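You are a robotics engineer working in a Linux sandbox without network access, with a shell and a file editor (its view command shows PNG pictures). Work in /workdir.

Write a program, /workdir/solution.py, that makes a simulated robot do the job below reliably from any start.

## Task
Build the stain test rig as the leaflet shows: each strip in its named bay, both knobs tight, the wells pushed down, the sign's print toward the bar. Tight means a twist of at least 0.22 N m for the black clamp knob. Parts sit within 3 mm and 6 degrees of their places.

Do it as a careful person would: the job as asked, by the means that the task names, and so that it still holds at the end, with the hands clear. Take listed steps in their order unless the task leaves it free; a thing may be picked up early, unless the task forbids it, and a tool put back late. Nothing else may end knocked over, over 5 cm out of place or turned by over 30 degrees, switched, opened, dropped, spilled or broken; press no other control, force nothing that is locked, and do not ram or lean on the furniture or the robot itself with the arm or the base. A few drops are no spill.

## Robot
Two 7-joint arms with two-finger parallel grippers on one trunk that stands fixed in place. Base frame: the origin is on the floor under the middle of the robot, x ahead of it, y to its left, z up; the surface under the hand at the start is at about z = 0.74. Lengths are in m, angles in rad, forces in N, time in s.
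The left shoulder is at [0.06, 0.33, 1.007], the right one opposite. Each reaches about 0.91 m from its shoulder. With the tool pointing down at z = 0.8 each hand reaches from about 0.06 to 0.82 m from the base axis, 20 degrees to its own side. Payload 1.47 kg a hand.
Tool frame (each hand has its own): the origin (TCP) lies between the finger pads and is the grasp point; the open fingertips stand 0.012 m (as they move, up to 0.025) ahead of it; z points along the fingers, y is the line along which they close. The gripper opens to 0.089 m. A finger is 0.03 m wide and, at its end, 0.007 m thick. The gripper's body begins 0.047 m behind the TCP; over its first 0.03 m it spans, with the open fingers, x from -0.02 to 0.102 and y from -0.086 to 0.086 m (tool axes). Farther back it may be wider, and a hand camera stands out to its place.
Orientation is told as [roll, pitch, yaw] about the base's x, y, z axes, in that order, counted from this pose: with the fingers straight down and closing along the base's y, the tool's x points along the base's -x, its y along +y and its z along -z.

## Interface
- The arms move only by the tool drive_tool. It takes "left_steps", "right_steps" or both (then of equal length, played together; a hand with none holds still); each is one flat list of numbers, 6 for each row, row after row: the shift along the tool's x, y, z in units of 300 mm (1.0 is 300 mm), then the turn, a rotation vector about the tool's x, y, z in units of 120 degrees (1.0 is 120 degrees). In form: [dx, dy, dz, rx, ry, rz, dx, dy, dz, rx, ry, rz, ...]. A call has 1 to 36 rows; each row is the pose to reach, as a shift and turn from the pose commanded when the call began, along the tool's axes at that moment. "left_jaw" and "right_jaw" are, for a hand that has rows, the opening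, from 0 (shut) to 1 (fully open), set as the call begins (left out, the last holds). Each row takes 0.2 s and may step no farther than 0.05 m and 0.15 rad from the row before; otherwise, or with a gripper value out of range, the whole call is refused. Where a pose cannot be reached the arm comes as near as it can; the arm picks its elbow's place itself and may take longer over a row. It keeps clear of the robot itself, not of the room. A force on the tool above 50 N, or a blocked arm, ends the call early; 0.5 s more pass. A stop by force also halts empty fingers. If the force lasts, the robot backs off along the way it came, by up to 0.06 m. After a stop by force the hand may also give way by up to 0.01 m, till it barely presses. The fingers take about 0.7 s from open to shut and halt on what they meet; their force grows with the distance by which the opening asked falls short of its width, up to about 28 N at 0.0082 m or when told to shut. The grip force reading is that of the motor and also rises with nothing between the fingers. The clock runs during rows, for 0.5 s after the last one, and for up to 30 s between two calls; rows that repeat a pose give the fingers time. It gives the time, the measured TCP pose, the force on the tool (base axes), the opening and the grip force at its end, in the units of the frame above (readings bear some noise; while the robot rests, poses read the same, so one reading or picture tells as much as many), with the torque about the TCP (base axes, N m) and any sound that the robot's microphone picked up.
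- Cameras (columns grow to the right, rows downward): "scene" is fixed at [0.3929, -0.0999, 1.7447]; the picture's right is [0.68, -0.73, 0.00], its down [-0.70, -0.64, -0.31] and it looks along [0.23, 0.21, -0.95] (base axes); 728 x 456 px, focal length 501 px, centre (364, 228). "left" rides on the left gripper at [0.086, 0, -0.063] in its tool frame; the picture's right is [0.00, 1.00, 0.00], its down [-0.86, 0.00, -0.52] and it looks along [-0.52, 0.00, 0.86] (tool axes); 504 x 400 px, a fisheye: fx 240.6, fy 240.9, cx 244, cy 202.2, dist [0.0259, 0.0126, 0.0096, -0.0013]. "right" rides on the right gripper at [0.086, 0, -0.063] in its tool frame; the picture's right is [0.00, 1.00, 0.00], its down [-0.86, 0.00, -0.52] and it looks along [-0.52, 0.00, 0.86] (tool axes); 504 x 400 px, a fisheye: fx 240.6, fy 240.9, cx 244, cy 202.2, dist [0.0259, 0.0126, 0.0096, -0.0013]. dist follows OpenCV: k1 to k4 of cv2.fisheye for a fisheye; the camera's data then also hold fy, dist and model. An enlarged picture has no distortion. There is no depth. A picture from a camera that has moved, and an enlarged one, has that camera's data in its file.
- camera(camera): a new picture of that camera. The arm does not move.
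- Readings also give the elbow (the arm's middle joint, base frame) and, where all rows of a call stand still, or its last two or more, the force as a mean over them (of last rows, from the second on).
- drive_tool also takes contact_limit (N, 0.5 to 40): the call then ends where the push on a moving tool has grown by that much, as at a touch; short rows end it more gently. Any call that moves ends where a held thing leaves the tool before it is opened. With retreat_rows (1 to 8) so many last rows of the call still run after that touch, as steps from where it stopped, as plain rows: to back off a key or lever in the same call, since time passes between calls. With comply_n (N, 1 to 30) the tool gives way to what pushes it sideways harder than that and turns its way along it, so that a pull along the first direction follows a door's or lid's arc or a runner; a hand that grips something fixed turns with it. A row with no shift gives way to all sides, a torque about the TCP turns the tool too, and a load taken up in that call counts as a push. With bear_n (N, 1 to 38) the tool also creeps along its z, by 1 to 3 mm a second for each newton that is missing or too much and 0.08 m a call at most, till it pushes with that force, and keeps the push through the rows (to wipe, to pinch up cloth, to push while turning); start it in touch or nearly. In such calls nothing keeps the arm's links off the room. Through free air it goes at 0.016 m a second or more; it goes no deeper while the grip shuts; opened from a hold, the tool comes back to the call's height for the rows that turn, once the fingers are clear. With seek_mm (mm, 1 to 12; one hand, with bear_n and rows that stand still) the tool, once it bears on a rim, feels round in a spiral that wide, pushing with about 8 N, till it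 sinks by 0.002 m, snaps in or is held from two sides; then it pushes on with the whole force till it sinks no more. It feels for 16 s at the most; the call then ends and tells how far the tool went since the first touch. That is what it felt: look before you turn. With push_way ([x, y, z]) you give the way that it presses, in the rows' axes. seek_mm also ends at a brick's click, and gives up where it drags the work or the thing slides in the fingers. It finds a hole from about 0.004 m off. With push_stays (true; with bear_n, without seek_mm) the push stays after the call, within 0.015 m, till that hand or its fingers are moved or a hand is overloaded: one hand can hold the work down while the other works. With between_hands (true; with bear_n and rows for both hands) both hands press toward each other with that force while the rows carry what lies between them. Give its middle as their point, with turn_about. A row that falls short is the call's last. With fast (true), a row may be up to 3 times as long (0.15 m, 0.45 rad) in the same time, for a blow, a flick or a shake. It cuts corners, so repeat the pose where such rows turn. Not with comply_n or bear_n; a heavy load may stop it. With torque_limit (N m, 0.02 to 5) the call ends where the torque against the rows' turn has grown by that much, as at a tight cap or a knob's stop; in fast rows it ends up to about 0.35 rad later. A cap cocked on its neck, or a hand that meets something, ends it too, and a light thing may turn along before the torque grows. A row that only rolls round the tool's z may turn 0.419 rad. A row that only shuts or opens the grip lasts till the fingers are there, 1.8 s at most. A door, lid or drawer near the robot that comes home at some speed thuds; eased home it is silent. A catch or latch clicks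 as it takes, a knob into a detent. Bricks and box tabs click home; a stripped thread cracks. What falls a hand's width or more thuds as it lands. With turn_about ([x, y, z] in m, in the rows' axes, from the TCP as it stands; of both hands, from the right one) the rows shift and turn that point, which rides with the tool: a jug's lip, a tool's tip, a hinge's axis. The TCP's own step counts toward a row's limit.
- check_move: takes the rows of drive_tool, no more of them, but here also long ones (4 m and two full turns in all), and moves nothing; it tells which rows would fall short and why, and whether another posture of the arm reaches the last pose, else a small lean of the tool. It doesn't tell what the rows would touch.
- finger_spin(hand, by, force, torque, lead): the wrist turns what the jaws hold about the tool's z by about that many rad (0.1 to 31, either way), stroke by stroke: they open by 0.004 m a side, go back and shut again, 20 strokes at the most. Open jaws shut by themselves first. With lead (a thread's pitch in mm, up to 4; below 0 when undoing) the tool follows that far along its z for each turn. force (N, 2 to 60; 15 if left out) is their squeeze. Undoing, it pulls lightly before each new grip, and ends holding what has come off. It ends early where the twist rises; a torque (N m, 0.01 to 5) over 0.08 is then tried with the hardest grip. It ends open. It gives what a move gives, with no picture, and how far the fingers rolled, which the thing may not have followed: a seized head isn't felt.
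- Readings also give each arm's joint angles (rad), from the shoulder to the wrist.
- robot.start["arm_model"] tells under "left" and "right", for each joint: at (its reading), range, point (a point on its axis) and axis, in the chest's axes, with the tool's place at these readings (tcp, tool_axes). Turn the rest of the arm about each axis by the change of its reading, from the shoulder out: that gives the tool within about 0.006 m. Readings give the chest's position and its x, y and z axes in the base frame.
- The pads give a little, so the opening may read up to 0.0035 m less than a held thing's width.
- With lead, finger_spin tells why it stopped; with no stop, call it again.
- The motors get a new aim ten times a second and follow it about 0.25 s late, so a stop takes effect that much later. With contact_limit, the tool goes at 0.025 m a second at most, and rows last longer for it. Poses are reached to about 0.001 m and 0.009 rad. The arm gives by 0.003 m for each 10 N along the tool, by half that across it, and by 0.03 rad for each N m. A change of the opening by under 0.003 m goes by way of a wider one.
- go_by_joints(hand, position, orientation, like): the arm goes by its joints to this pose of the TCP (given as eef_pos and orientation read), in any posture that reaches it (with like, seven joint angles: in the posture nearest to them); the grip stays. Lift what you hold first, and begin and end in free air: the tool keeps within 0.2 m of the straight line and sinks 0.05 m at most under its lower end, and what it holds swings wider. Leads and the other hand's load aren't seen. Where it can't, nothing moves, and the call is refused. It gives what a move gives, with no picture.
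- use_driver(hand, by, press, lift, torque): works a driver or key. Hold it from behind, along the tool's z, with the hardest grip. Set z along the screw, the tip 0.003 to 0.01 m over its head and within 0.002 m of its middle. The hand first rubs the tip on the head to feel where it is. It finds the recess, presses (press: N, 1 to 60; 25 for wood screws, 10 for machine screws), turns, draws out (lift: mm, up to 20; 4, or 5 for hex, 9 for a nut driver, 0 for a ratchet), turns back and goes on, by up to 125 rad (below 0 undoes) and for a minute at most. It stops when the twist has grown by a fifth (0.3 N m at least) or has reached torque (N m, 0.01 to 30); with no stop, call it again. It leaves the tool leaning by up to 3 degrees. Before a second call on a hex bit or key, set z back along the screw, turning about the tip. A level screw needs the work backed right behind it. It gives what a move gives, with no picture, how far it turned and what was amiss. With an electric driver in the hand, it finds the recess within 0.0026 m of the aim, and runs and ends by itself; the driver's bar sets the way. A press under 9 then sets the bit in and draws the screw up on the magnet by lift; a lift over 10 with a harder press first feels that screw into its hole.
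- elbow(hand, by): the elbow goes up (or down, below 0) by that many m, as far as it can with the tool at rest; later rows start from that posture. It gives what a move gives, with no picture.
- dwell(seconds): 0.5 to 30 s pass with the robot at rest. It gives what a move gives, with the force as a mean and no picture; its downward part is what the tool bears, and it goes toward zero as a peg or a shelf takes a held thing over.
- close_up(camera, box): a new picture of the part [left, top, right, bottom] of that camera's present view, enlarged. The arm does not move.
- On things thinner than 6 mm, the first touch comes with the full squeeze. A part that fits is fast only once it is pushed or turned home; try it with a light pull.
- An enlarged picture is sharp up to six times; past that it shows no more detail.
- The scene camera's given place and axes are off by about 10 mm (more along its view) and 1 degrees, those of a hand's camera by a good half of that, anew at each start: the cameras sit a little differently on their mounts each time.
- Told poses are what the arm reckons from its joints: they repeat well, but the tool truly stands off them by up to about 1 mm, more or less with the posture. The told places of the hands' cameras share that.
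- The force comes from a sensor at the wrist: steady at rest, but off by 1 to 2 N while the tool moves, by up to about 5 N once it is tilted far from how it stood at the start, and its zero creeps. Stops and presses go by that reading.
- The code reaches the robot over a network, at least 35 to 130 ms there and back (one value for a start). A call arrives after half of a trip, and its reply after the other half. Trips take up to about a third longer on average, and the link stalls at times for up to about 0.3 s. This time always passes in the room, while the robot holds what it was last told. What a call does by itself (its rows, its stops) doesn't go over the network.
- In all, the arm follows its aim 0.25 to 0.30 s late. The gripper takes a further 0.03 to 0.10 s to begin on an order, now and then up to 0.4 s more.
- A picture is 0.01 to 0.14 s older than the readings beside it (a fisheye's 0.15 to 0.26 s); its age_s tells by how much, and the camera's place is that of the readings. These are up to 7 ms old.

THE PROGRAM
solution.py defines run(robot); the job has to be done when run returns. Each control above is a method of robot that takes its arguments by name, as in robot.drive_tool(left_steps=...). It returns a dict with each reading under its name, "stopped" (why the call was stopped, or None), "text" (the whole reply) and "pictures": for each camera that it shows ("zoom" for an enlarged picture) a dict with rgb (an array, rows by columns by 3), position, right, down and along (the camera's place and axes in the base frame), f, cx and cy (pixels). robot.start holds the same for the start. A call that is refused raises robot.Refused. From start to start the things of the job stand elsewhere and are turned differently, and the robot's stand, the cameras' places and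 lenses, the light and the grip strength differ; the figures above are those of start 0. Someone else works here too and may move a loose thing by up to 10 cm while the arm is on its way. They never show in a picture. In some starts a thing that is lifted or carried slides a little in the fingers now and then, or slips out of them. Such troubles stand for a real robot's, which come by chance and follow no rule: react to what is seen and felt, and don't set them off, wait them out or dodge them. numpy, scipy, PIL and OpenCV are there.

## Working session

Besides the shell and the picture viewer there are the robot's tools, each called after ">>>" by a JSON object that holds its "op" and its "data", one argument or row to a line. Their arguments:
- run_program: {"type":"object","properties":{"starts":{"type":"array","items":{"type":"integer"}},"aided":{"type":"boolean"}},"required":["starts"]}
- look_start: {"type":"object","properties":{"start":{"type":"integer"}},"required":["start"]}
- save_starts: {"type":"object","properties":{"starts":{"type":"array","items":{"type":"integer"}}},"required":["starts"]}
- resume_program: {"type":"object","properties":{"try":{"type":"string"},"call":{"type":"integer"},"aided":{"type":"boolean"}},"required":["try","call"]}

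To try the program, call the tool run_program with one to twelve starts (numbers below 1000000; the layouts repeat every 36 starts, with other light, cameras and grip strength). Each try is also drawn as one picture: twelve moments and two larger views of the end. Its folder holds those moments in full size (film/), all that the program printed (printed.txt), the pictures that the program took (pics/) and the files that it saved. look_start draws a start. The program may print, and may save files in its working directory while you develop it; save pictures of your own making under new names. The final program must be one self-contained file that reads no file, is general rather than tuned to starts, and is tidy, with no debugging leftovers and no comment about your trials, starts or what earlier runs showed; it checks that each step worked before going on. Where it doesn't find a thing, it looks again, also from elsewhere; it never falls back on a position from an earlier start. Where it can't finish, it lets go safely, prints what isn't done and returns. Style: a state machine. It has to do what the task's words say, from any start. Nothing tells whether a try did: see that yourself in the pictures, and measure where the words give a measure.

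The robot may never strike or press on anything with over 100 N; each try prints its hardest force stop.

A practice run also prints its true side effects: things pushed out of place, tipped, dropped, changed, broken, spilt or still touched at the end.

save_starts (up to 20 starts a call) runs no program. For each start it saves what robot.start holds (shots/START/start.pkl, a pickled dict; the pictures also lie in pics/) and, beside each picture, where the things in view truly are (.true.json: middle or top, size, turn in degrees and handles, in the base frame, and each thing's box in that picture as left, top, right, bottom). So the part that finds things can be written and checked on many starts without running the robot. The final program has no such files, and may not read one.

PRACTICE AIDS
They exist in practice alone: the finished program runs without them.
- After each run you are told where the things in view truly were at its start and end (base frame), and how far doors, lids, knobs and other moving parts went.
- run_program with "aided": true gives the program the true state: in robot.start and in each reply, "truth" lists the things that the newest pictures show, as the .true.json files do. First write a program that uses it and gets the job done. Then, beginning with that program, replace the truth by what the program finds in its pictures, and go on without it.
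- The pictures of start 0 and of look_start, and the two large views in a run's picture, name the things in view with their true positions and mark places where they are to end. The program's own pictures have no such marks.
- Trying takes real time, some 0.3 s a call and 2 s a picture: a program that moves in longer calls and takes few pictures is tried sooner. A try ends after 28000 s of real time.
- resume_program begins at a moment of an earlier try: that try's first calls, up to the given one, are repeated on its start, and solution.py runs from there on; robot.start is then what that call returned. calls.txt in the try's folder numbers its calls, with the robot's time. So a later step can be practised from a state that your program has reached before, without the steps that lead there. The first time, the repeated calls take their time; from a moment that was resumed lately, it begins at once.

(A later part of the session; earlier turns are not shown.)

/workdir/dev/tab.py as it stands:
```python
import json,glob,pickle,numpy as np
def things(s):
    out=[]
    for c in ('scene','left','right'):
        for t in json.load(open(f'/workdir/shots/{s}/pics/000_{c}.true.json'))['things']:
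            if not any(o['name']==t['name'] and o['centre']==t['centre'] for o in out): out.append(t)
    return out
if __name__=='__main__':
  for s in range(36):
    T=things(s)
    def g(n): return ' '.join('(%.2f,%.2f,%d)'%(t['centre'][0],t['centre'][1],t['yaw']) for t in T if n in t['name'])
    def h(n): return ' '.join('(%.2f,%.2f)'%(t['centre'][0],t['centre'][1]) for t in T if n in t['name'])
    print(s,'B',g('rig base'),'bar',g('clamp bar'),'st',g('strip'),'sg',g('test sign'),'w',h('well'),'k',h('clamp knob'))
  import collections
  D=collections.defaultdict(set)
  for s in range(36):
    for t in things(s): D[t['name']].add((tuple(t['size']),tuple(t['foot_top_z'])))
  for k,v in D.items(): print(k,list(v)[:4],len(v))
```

```bash
cd /workdir; ls -R runs/003_start1; cut -c1-600 runs/003_start1/printed.txt | head -60; cat runs/003_start1/calls.txt | cut -c1-200; python3 -c "
from PIL import Image
M=Image.new('RGB',(1500,1500))
x=y=0
for i in [0,1,2,3,4,5]:
    im=Image.open(f'runs/003_start1/z{i}.png'); print(im.size)
    im.thumbnail((750,500))
    M.paste(im,(750*(i%2),500*(i//2)))
M.save('view/a.png')
"
```

```text
runs/003_start1:
calls.txt
film
film.png
pics
printed.txt
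solution.py
z0.png
z1.png
z2.png
z3.png
z4.png
z5.png
z6.png
z7.png

runs/003_start1/film:
00_0s.png
01_0s.png
02_7s.png
03_7s.png
04_7s.png
05_7s.png
06_13s.png
07_13s.png
08_13s.png
09_13s.png
10_13s.png
11_13s.png

runs/003_start1/pics:
000_left.json
000_left.png
000_right.json
000_right.png
000_scene.json
000_scene.png
001_zoom.json
001_zoom.png
002_zoom.json
002_zoom.png
003_zoom.json
003_zoom.png
004_zoom.json
004_zoom.png
005_zoom.json
005_zoom.png
006_zoom.json
006_zoom.png
007_zoom.json
007_zoom.png
008_zoom.json
008_zoom.png
012_right.json
012_right.png
013_zoom.json
013_zoom.png
015_right.json
015_right.png
016_zoom.json
016_zoom.png
018_right.json
018_right.png
019_zoom.json
019_zoom.png
022_right.json
022_right.png
023_zoom.json
023_zoom.png
[{'name': 'test rig base', 'centre': [0.604, 0.043, 0.773], 'size': [0.33, 0.16, 0.066], 'yaw': -90.0, 'tilt': 0, 'foot_top_z': [0.74, 0.806]}, {'name': 'plastic test strip', 'centre': [0.415, 0.022, 0.752], 'size': [0.05, 0.09, 0.025], 'yaw': -162.0, 'tilt': 0, 'foot_top_z': [0.74, 0.765]}, {'name': 'pine test strip', 'centre': [0.474, 0.465, 0.752], 'size': [0.05, 0.09, 0.025], 'yaw': -80.0, 'tilt': 0, 'foot_top_z': [0.74, 0.765]}, {'name': 'composite test strip', 'centre': [0.624, 0.318, 0.752], 'size': [0.05, 0.09, 0.025], 'yaw': -37.0, 'tilt': 0, 'foot_top_z': [0.74, 0.765]}, {'name': 're
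2.53 times; it has an f, cx and cy of its own dict_keys(['stopped', 'text', '2.53 times; it has an f, cx and cy of its own', 'truth', 'pictures']) (456, 728, 3)
6.51 times; it has an f, cx and cy of its own dict_keys(['stopped', 'text', '6.51 times; it has an f, cx and cy of its own', 'truth', 'pictures']) (456, 728, 3)
5.70 times; it has an f, cx and cy of its own dict_keys(['stopped', 'text', '5.70 times; it has an f, cx and cy of its own', 'truth', 'pictures']) (456, 728, 3)
5.07 times; it has an f, cx and cy of its own dict_keys(['stopped', 'text', '5.07 times; it has an f, cx and cy of its own', 'truth', 'pictures']) (456, 728, 3)
5.36 times; it has an f, cx and cy of its own dict_keys(['stopped', 'text', '5.36 times; it has an f, cx and cy of its own', 'truth', 'pictures']) (456, 728, 3)
3.80 times; it has an f, cx and cy of its own dict_keys(['stopped', 'text', '3.80 times; it has an f, cx and cy of its own', 'truth', 'pictures']) (456, 728, 3)
4.85 times; it has an f, cx and cy of its own dict_keys(['stopped', 'text', '4.85 times; it has an f, cx and cy of its own', 'truth', 'pictures']) (456, 728, 3)
7.60 times; it has an f, cx and cy of its own dict_keys(['stopped', 'text', '7.60 times; it has an f, cx and cy of its own', 'truth', 'pictures']) (456, 728, 3)
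clock: 4.2
left_eef_pos: [0.4498, 0.4005, 1.0503]
left_orientation: [-0.003, 0.0, 0.0]
left_wrist_force: [0.2, -0.2, 0.2]
left_wrist_torque: [0.03, 0.03, 0.0]
left_grip_width: 0.0888
left_grip_force: 0.1
left_joint angles: [1.258, -0.775, -1.023, 2.046, -0.637, 1.567, -2.745]
left_elbow: [0.046, 0.5201, 1.235]
right_eef_pos: [0.448, -0.1155, 0.9815]
right_orientation: [0.0, 0.0, 0.0]
right_wrist_force: [-0.3, 0.1, 0.1]
right_wrist_torque: [-0.03, -0.04, 0.0]
right_grip_width: 0.0888
right_grip_force: 0.0
right_joint angles: [0.513, -0.094, -0.009, 2.105, 0.0, 1.133, -2.635]
right_elbow: [0.0819, -0.318, 1.304]
left joints allow a turn about the tool's z of: [0.698, -6.283]
chest position: [-0.0001, 0.0001, 1.0069]
chest axes: [[1.0, 0.0001, 0.0], [-0.0001, 1.0, 0.0001], [0.0, -0.0001, 1.0]] dict_keys(['stopped', 'text', 'clock', 'left_eef_pos', 'left_orientation', 'left_wrist_force', 'left_wrist_torque', 'left_grip_width', 'left_grip_force', 'left_joint angles', 'left_elbow', 'right_eef_pos', 'right_orientation', 'right_wrist_force', 'right_wrist_torque', 'right_grip_width', 'right_grip_force', 'right_joint angles', 'right_elbow', "left joints allow a turn about the tool's z of", 'chest position', 'chest axes', 'truth', 'pictures']) dict_keys([])
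taken [{'name': 'test rig base', 'centre': [0.604, 0.043, 0.773], 'size': [0.33, 0.16, 0.066], 'yaw': -90.0, 'tilt': 0, 'foot_top_z': [0.74, 0.806]}, {'name': 'plastic test strip', 'centre': [0.415, 0.022, 0.752], 'size': [0.05, 0.09, 0.025], 'yaw': -162.0, 'tilt': 0, 'foot_top_z': [0.74, 0.765]}, {'name': 'pine test strip', 'centre': [0.474, 0.465, 0.752], 'size': [0.05, 0.09, 0.025], 'yaw': -80.0, 'tilt': 0, 'foot_top_z': [0.74, 0.765]}, {'name': 'composite test strip', 'centre': [0.624, 0.318, 0.752], 'size': [0.05, 0.09, 0.025], 'yaw': -37.0, 'tilt': 0, 'foot_top_z': [0.74, 0.765]}, {'name
{'position': array([0.5139, 0.0394, 0.9842]), 'right': array([9.0e-04, 1.0e+00, 1.1e-03]), 'down': array([ 0.8561, -0.0013,  0.5168]), 'along': array([ 5.168e-01,  4.000e-04, -8.561e-01]), 'f': 193.5, 'cx': 239.3, 'cy': 335.6, 'age_s': 0.184}
1 0.1 s close_up
2 0.4 s close_up
3 0.7 s close_up
4 1.0 s close_up
5 1.3 s close_up
6 1.6 s close_up
7 1.9 s close_up
8 2.2 s close_up
9 4.2 s drive_tool
10 6.9 s drive_tool
11 7.0 s camera
12 7.1 s close_up
13 9.5 s drive_tool
14 9.6 s camera
15 9.7 s close_up
16 11.0 s drive_tool
17 11.1 s camera
18 11.2 s close_up
19 12.9 s drive_tool
20 13.0 s camera
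21 13.1 s close_up
(728, 456)
(728, 456)
(728, 456)
(728, 456)
(728, 456)
(728, 456)
```

View /workdir/view/a.png

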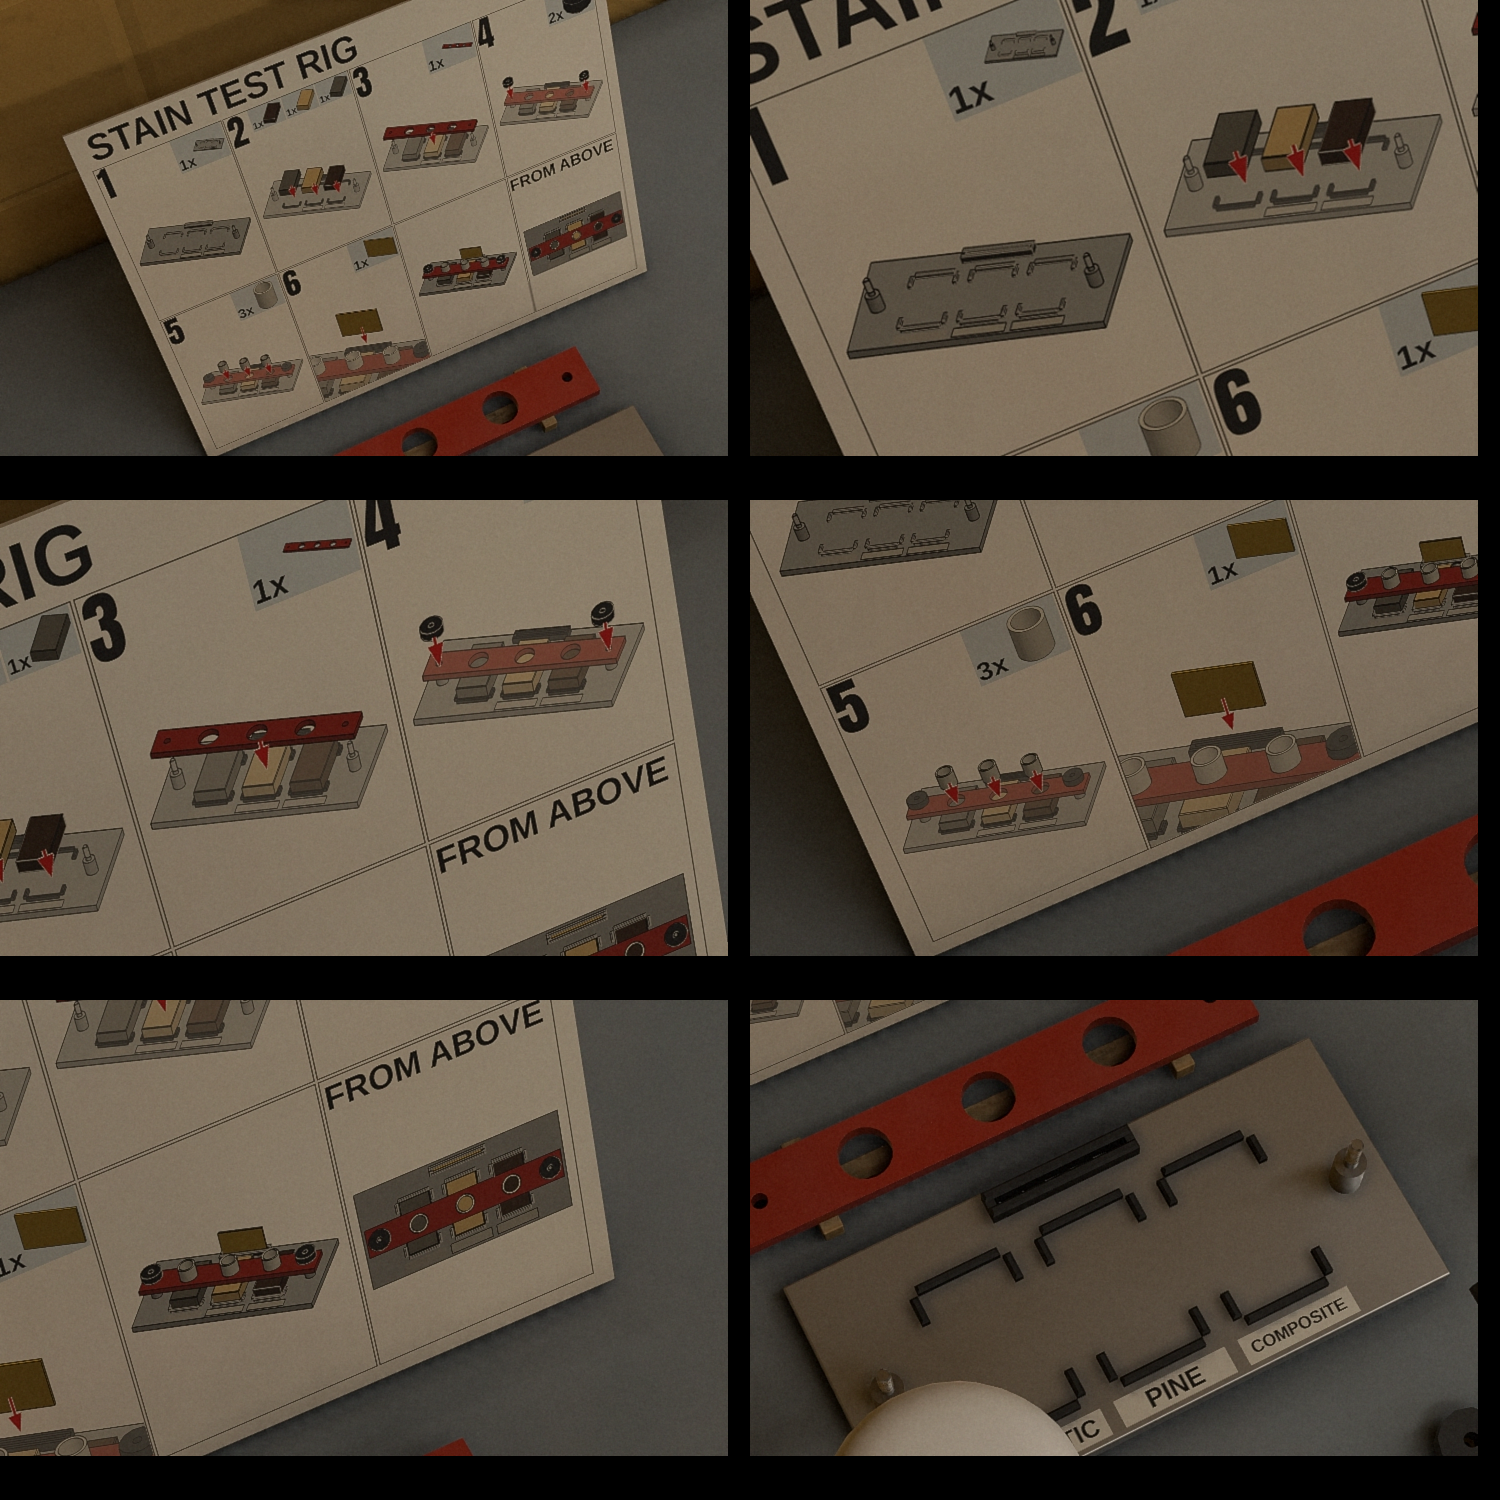

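```bash
cd /workdir; cat > dev/mont.py <<'E'
import sys
from PIL import Image, ImageDraw
import numpy as np
def mont(files,out,cols=3,scale=1.0,gain=1.0):
    ims=[Image.open(f).convert('RGB') for f in files]
    w=int(max(i.size[0] for i in ims)*scale); h=int(max(i.size[1] for i in ims)*scale)
    rows=(len(ims)+cols-1)//cols
    M=Image.new('RGB',(w*cols,h*rows))
    for k,(im,f) in enumerate(zip(ims,files)):
        im=im.resize((int(im.size[0]*scale),int(im.size[1]*scale)),Image.LANCZOS)
        if gain!=1: im=Image.fromarray((255*(np.asarray(im)/255.)**(1/gain)).astype('uint8'))
        ImageDraw.Draw(im).text((3,3),'/'.join(f.split('/')[-3:]),fill=(0,255,255))
        M.paste(im,(w*(k%cols),h*(k//cols)))
    M.save(out)
if __name__=='__main__':
    mont(sys.argv[5:],sys.argv[1],int(sys.argv[2]),float(sys.argv[3]),float(sys.argv[4]))
E
P=runs/003_start1/pics; python3 dev/mont.py view/a.png 3 1 1.4 $P/01[2-9]*.png $P/02*.png;  python3 dev/mont.py view/b.png 2 1 1.4 $P/007*.png $P/008*.png; cat $P/016_zoom.json
```

```text
{"position": [0.4739, -0.0999, 0.9124], "right": [0.0002, 1.0, 0.001], "down": [0.8564, -0.0007, 0.5164], "along": [0.5164, 0.0007, -0.8564], "f": 750.9, "cx": 248.3, "cy": 189.5, "age_s": 0.165}
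```

View /workdir/view/a.png

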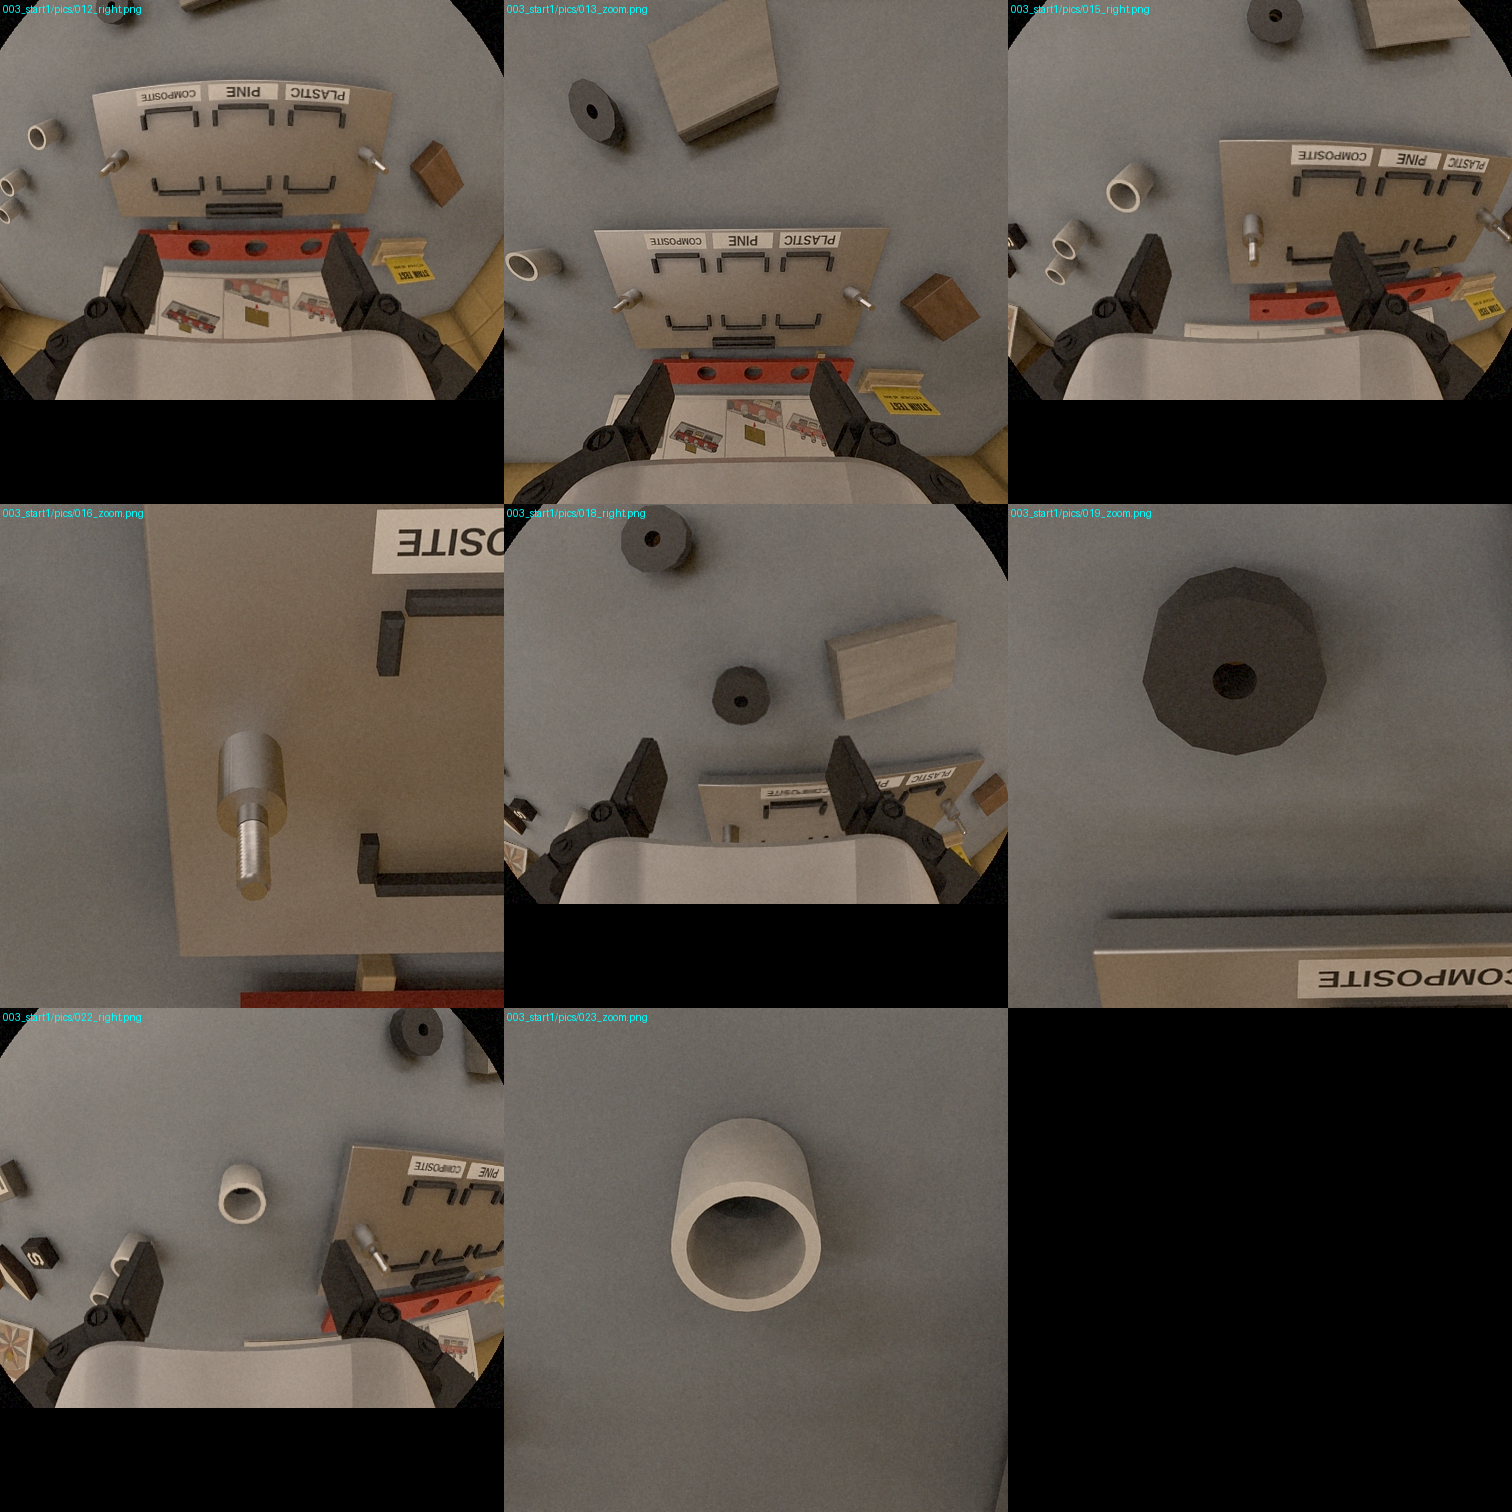

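View /workdir/view/b.png

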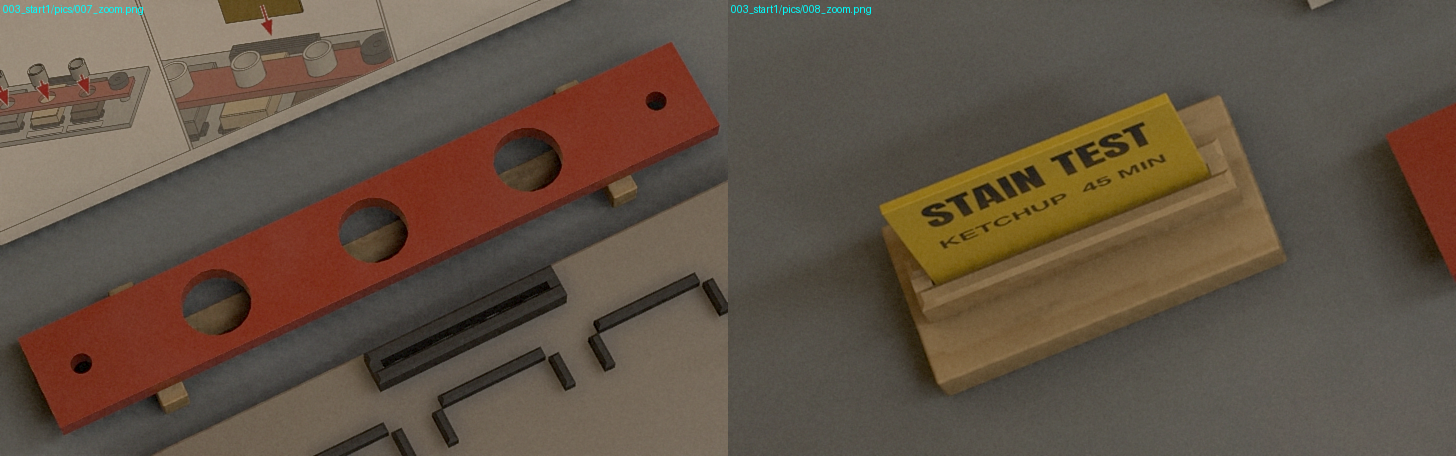

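```bash
cd /workdir; python3 - <<'E'
import pickle,sys,numpy as np
sys.path.insert(0,'dev')
from tab import things
from mont import mont
for s in range(36):
    d=pickle.load(open(f'shots/{s}/start.pkl','rb'))
    sc=d['pictures']['scene']
    lf=[(t['centre'][:2],t['yaw']) for t in things(s) if t['name'] in('leaflet','east letter tile')]
    if s%2==0: print(s,np.round(d['left_eef_pos'],2),d['left_joint angles'][6],np.round(d['right_eef_pos'],2),d['right_joint angles'][6],sc['position'].round(2),sc['f'],d['pictures']['left']['f'],lf)
mont([f'shots/{s}/pics/000_scene.png' for s in range(7,31)],'view/a.png',4,0.6)
E
```

```text
0 [0.42 0.33 1.07] 2.793 [ 0.45 -0.09  0.98] -2.595 [ 0.39 -0.1   1.74] 500.9 240.6 [([0.543, -0.38], -170.0)]
2 [0.44 0.14 1.06] -2.625 [ 0.56 -0.27  0.99] -2.517 [0.2  0.21 2.11] 624.9 240.6 [([0.909, -0.158], -87.0), ([0.543, -0.58], -170.0)]
4 [0.42 0.19 1.03] -2.693 [ 0.43 -0.18  1.04] -2.435 [0.38 0.39 1.79] 412.6 240.6 [([0.543, -0.48], -170.0)]
6 [0.47 0.22 1.03] -2.656 [ 0.43 -0.17  1.02] -2.445 [0.37 0.34 1.81] 428.1 240.6 [([0.543, -0.48], -170.0)]
8 [0.44 0.13 1.06] -2.601 [ 0.56 -0.27  1.  ] -2.555 [0.35 0.2  1.81] 482.9 240.6 [([0.543, -0.53], -170.0)]
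10 [0.45 0.11 1.02] -2.623 [ 0.31 -0.64  1.04] 2.262 [ 0.38 -0.43  1.86] 362.7 240.6 [([0.543, -0.58], -170.0)]
12 [0.4  0.23 1.07] -2.735 [ 0.44 -0.14  1.02] -2.48 [ 0.34 -0.15  1.84] 401.7 240.6 [([0.543, -0.48], -170.0)]
14 [0.38 0.09 1.07] -2.491 [ 0.41 -0.21  1.09] -2.435 [ 0.38 -0.31  1.79] 412.9 240.6 []
16 [0.45 0.28 1.01] -2.597 [ 0.43 -0.16  1.03] -2.45 [0.34 0.07 1.8 ] 425.4 240.6 [([0.543, -0.38], -170.0)]
18 [0.38 0.27 1.07] -2.791 [ 0.44 -0.14  0.99] -2.538 [ 0.26 -0.23  2.09] 604.2 240.6 [([0.543, -0.38], -170.0)]
20 [0.43 0.17 1.01] -2.681 [ 0.41 -0.22  1.03] -2.407 [0.38 0.26 1.84] 431.6 240.6 [([0.543, -0.48], -170.0)]
22 [0.42 0.19 1.04] -2.705 [ 0.43 -0.17  1.04] -2.447 [ 0.4  -0.09  1.82] 507.1 240.6 []
24 [0.48 0.23 0.99] -2.817 [ 0.41 -0.22  1.05] -2.417 [ 0.37 -0.05  1.84] 559.1 240.6 []
26 [0.45 0.09 1.04] -2.601 [ 0.41 -0.2   1.03] -2.416 [ 0.4  -0.84  1.38] 538.5 240.6 []
28 [0.55 0.22 0.99] -2.485 [ 0.42 -0.2   1.06] -2.423 [0.22 0.1  1.75] 567.5 240.6 [([0.543, -0.48], -170.0)]
30 [0.43 0.17 1.04] -2.679 [ 0.43 -0.18  1.03] -2.431 [0.34 0.13 1.78] 543.6 240.6 [([0.543, -0.48], -170.0)]
32 [0.38 0.08 1.08] -2.471 [ 0.59 -0.31  1.01] -2.587 [0.33 0.16 1.76] 486.4 240.6 [([0.543, -0.58], -170.0), ([0.923, -0.094], -89.0)]
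34 [0.46 0.08 0.99] -2.578 [ 0.38 -0.27  1.07] -2.438 [0.4  0.18 1.79] 425.1 240.6 []
```

View /workdir/view/a.png

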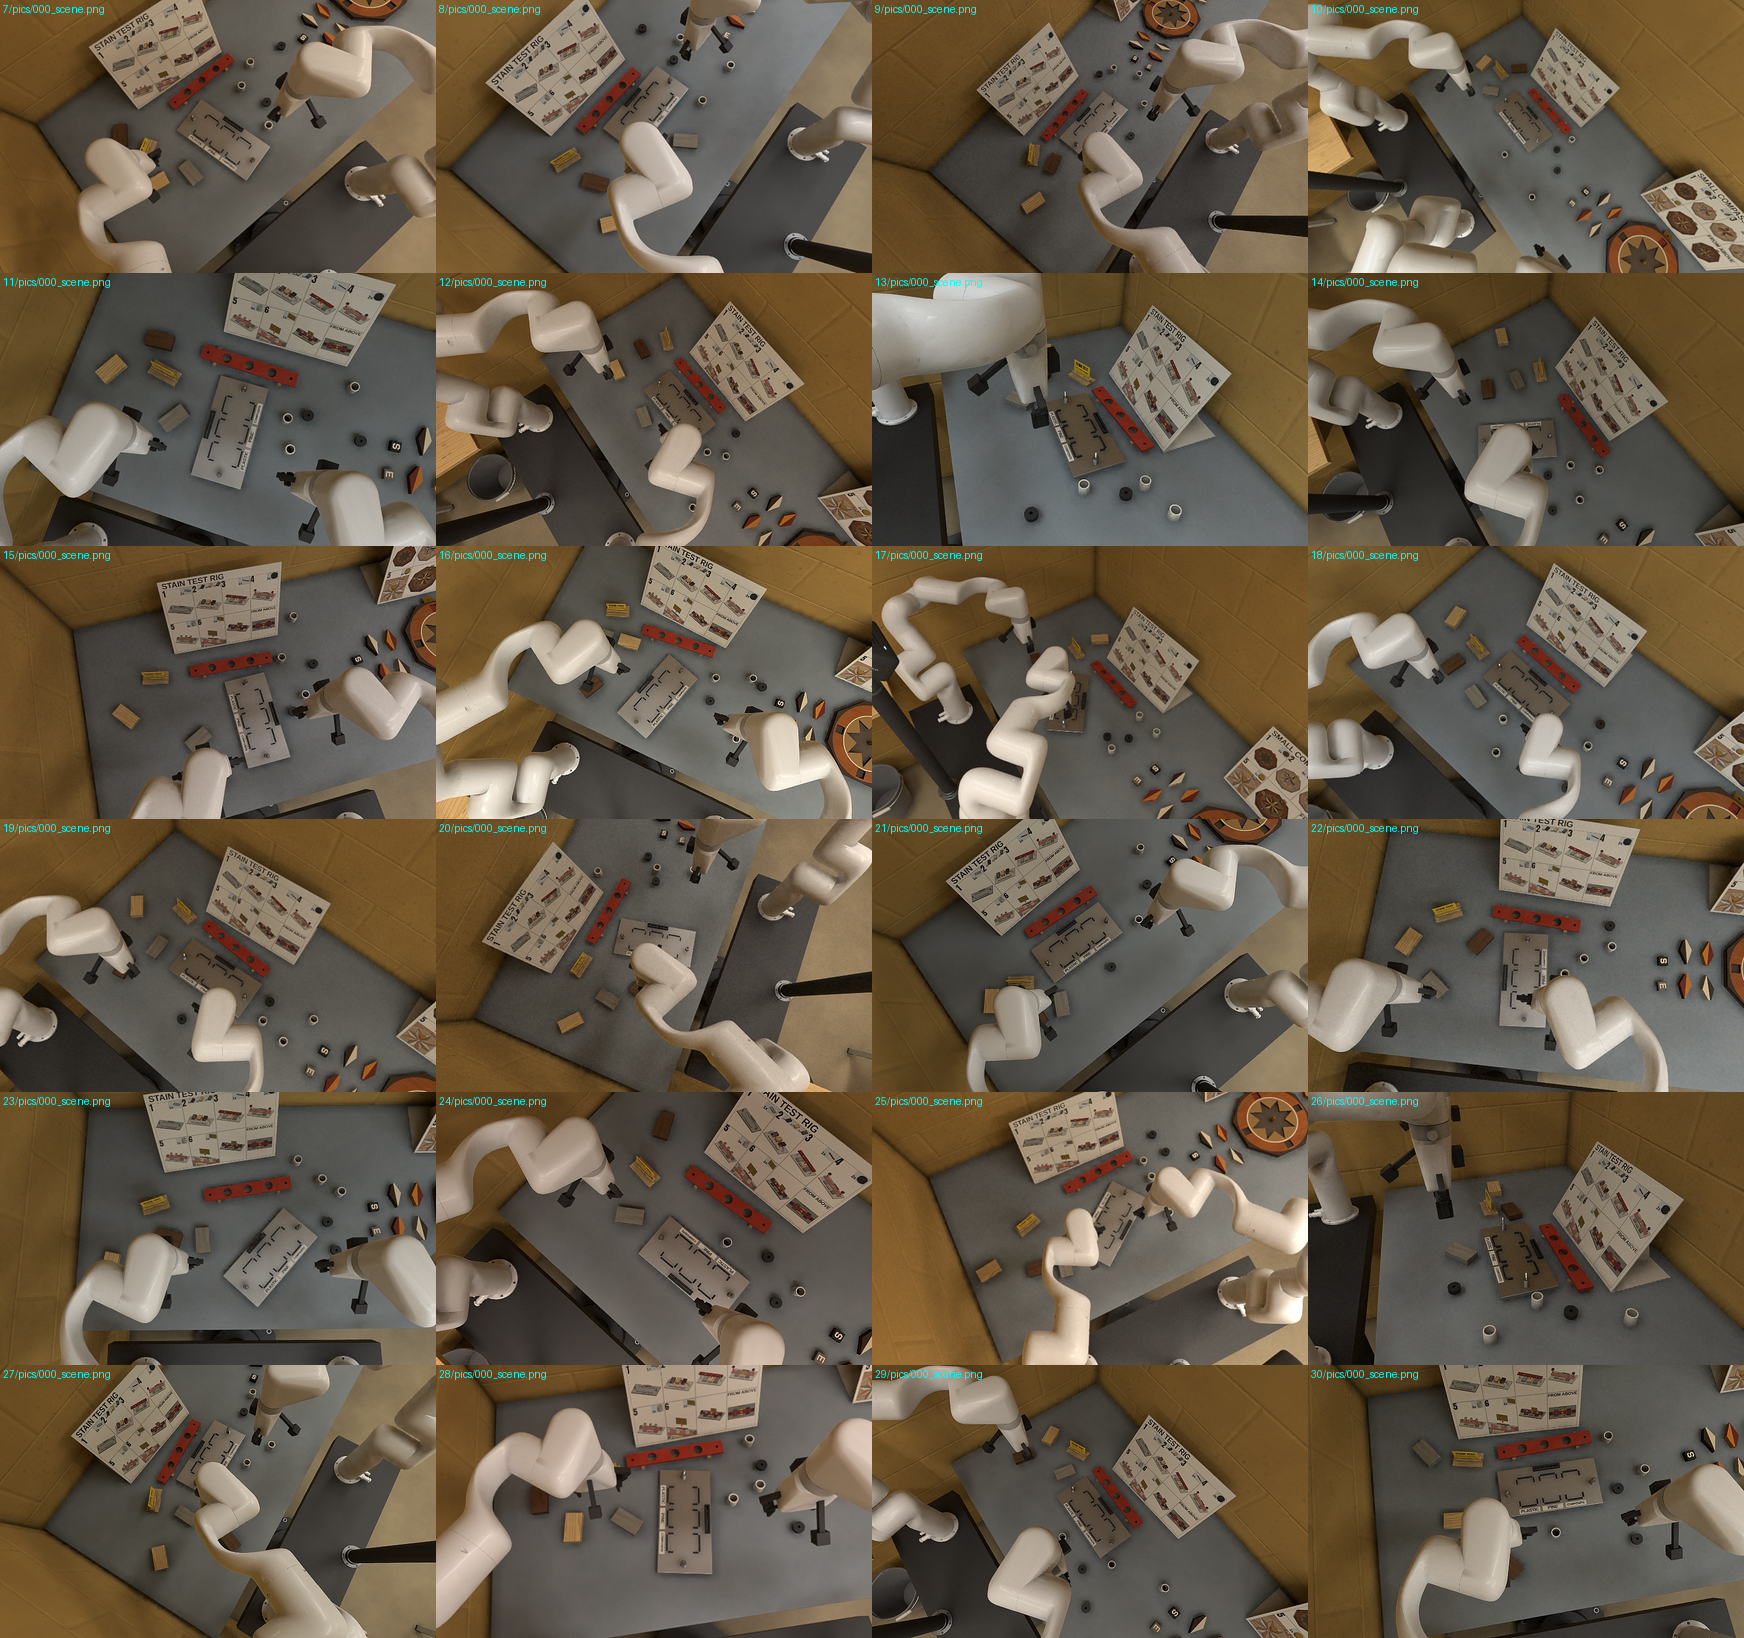

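```bash
cd /workdir; mkdir -p src; cat > src/a_geom.py <<'E'
import itertools
from dataclasses import dataclass, field

import cv2
import numpy as np
from scipy import ndimage
from scipy.optimize import least_squares
from scipy.spatial.transform import Rotation

# ------------------------------------------------------------------ geometry
# A pose is a 4 x 4 matrix. Lengths are in m, angles in rad.

MM = 1e-3
DEG = np.pi / 180
X, Y, Z = np.eye(3)
TOOL_DOWN = np.diag([-1.0, 1.0, -1.0])


def unit(v):
    v = np.asarray(v, float)
    return v / np.maximum(np.linalg.norm(v, axis=-1, keepdims=True), 1e-12)


def wrap(angle, period=2 * np.pi):
    return (angle + period / 2) % period - period / 2


def rot(vector):
    return cv2.Rodrigues(np.asarray(vector, float))[0]


def rotvec(matrix):
    return Rotation.from_matrix(matrix[:3, :3]).as_rotvec()


def pose(place=(0, 0, 0), axes=None):
    out = np.eye(4)
    out[:3, 3] = place
    if axes is not None:
        out[:3, :3] = axes
    return out


def shift(x=0.0, y=0.0, z=0.0):
    return pose((x, y, z))


def turn(vector):
    return pose(axes=rot(vector))


def level(x, y, z, yaw=0.0):
    return pose((x, y, z), rot(Z * yaw))


def twist(six):
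    return pose(six[:3], rot(six[3:]))


def inv(t):
    return pose(-t[:3, :3].T @ t[:3, 3], t[:3, :3].T)


def apply(t, points):
    return np.asarray(points, float) @ t[:3, :3].T + t[:3, 3]


def yaw_of(t):
    return np.arctan2(t[1, 0], t[0, 0])


def tilt_of(t):
    return np.arccos(np.clip(t[2, 2], -1, 1))


def apart(a, b):
    """Level distance between two poses."""
    return np.linalg.norm(a[:2, 3] - b[:2, 3])


E
cat > src/b_view.py <<'E'
# ------------------------------------------------------------------ pictures

class View:
    """A picture with its lens, its camera's told pose and that camera's mount."""

    def __init__(self, picture, mount=None):
        self.rgb = np.ascontiguousarray(picture["rgb"])
        self.size = np.array(self.rgb.shape[1::-1])
        self.focal = np.array([picture["f"], picture.get("fy", picture["f"])])
        self.centre = np.array([picture["cx"], picture["cy"]]) - 0.5
        self.dist = picture["dist"] if picture.get("model") == "fisheye" else None
        u, _, vt = np.linalg.svd(np.column_stack([picture[k] for k in ("right", "down", "along")]))
        self.told = pose(picture["position"], u @ vt)
        self.fix = np.eye(4) if mount is None else mount

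    @property
    def pose(self):
        return self.told @ self.fix

    def lens(self, q):
        """Pixels of points given in the camera's frame."""
        if self.dist is None:
            return q[..., :2] / np.maximum(q[..., 2:], 1e-4) * self.focal + self.centre
        r = np.maximum(np.hypot(q[..., 0], q[..., 1]), 1e-9)
        a = np.arctan2(r, q[..., 2])
        k, s = self.dist, a * a
        bent = a * (1 + s * (k[0] + s * (k[1] + s * (k[2] + s * k[3]))))
        return q[..., :2] * (bent / r)[..., None] * self.focal + self.centre

    def project(self, points):
        return self.lens(apply(inv(self.pose), points))

    def rays(self, pixels):
        m = (np.asarray(pixels, float) - self.centre) / self.focal
        if self.dist is not None:
            bent = np.maximum(np.linalg.norm(m, axis=-1, keepdims=True), 1e-9)
            a, k = bent.copy(), self.dist
            for _ in range(12):
                s = a * a
                a = bent / (1 + s * (k[0] + s * (k[1] + s * (k[2] + s * k[3]))))
            m = m / bent * np.tan(a)
        return unit(np.concatenate([m, np.ones_like(m[..., :1])], -1)) @ self.pose[:3, :3].T

    def on_level(self, pixels, z):
        d, eye = self.rays(pixels), self.pose[:3, 3]
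        return eye + d * (z - eye[2]) / d[..., 2:]


E
cat > dev/util.py <<'E'
import sys,json,pickle,glob,os
sys.path.insert(0,'/workdir/dev')
import numpy as np, cv2
from PIL import Image
np.set_printoptions(precision=4,suppress=True,linewidth=170)
def load_src(names):
    g={}
    exec(''.join(open(f).read() for n in names for f in sorted(glob.glob(f'/workdir/src/{n}_*.py'))),g)
    return g
def pic(path):
    d=json.load(open(path.replace('.png','.json'))); d['rgb']=np.asarray(Image.open(path).convert('RGB')); return d
def ortho(v,T,xr,yr,res,z=0.0):
    """x to the right, y up, in frame T"""
    xs=np.arange(xr[0],xr[1],res); ys=np.arange(yr[1],yr[0],-res)
    G=np.stack(list(np.meshgrid(xs,ys))+[np.full((len(ys),len(xs)),z)],-1)
    uv=v.project(G@T[:3,:3].T+T[:3,3]).astype(np.float32)
    return cv2.remap(v.rgb,uv[...,0],uv[...,1],cv2.INTER_CUBIC)
def save(a,name,gain=1.0):
    if gain!=1: a=(255*(a/255.)**(1/gain)).astype('uint8')
    Image.fromarray(a).save('/workdir/view/'+name+'.png')
def grid(ims,cols):
    h=max(i.shape[0] for i in ims); w=max(i.shape[1] for i in ims)
    M=np.zeros((h*((len(ims)+cols-1)//cols),w*cols,3),'uint8')
    for k,i in enumerate(ims): M[h*(k//cols):h*(k//cols)+i.shape[0],w*(k%cols):w*(k%cols)+i.shape[1]]=i if i.ndim==3 else i[...,None]
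    return M
E
python3 - <<'E'
import sys; sys.path.insert(0,'/workdir/dev')
from util import *
globals().update(load_src('ab'))
ims=[]
for s in (2,5,10,16):
    v=View(pic(f'shots/{s}/pics/000_scene.png'))
    o=ortho(v,level(0,0,0.74,-np.pi/2),(-0.9,0.9),(0.1,1.2),0.002)
    for y in np.arange(-.8,.9,.1): cv2.line(o,(int((0.9-y)/.002),0),(int((0.9-y)/.002),12),(0,255,255)); cv2.putText(o,'%.1f'%y,(int((0.9-y)/.002)-10,25),0,0.35,(0,255,255))
    for x in np.arange(.2,1.2,.1): cv2.line(o,(0,int((1.2-x)/.002)),(900,int((1.2-x)/.002)),(0,120,120)); cv2.putText(o,'%.1f'%x,(0,int((1.2-x)/.002)),0,0.35,(0,255,255))
    ims.append(o)
save(grid(ims,2),'a',1.3)
E
```

```text
(no output)
```

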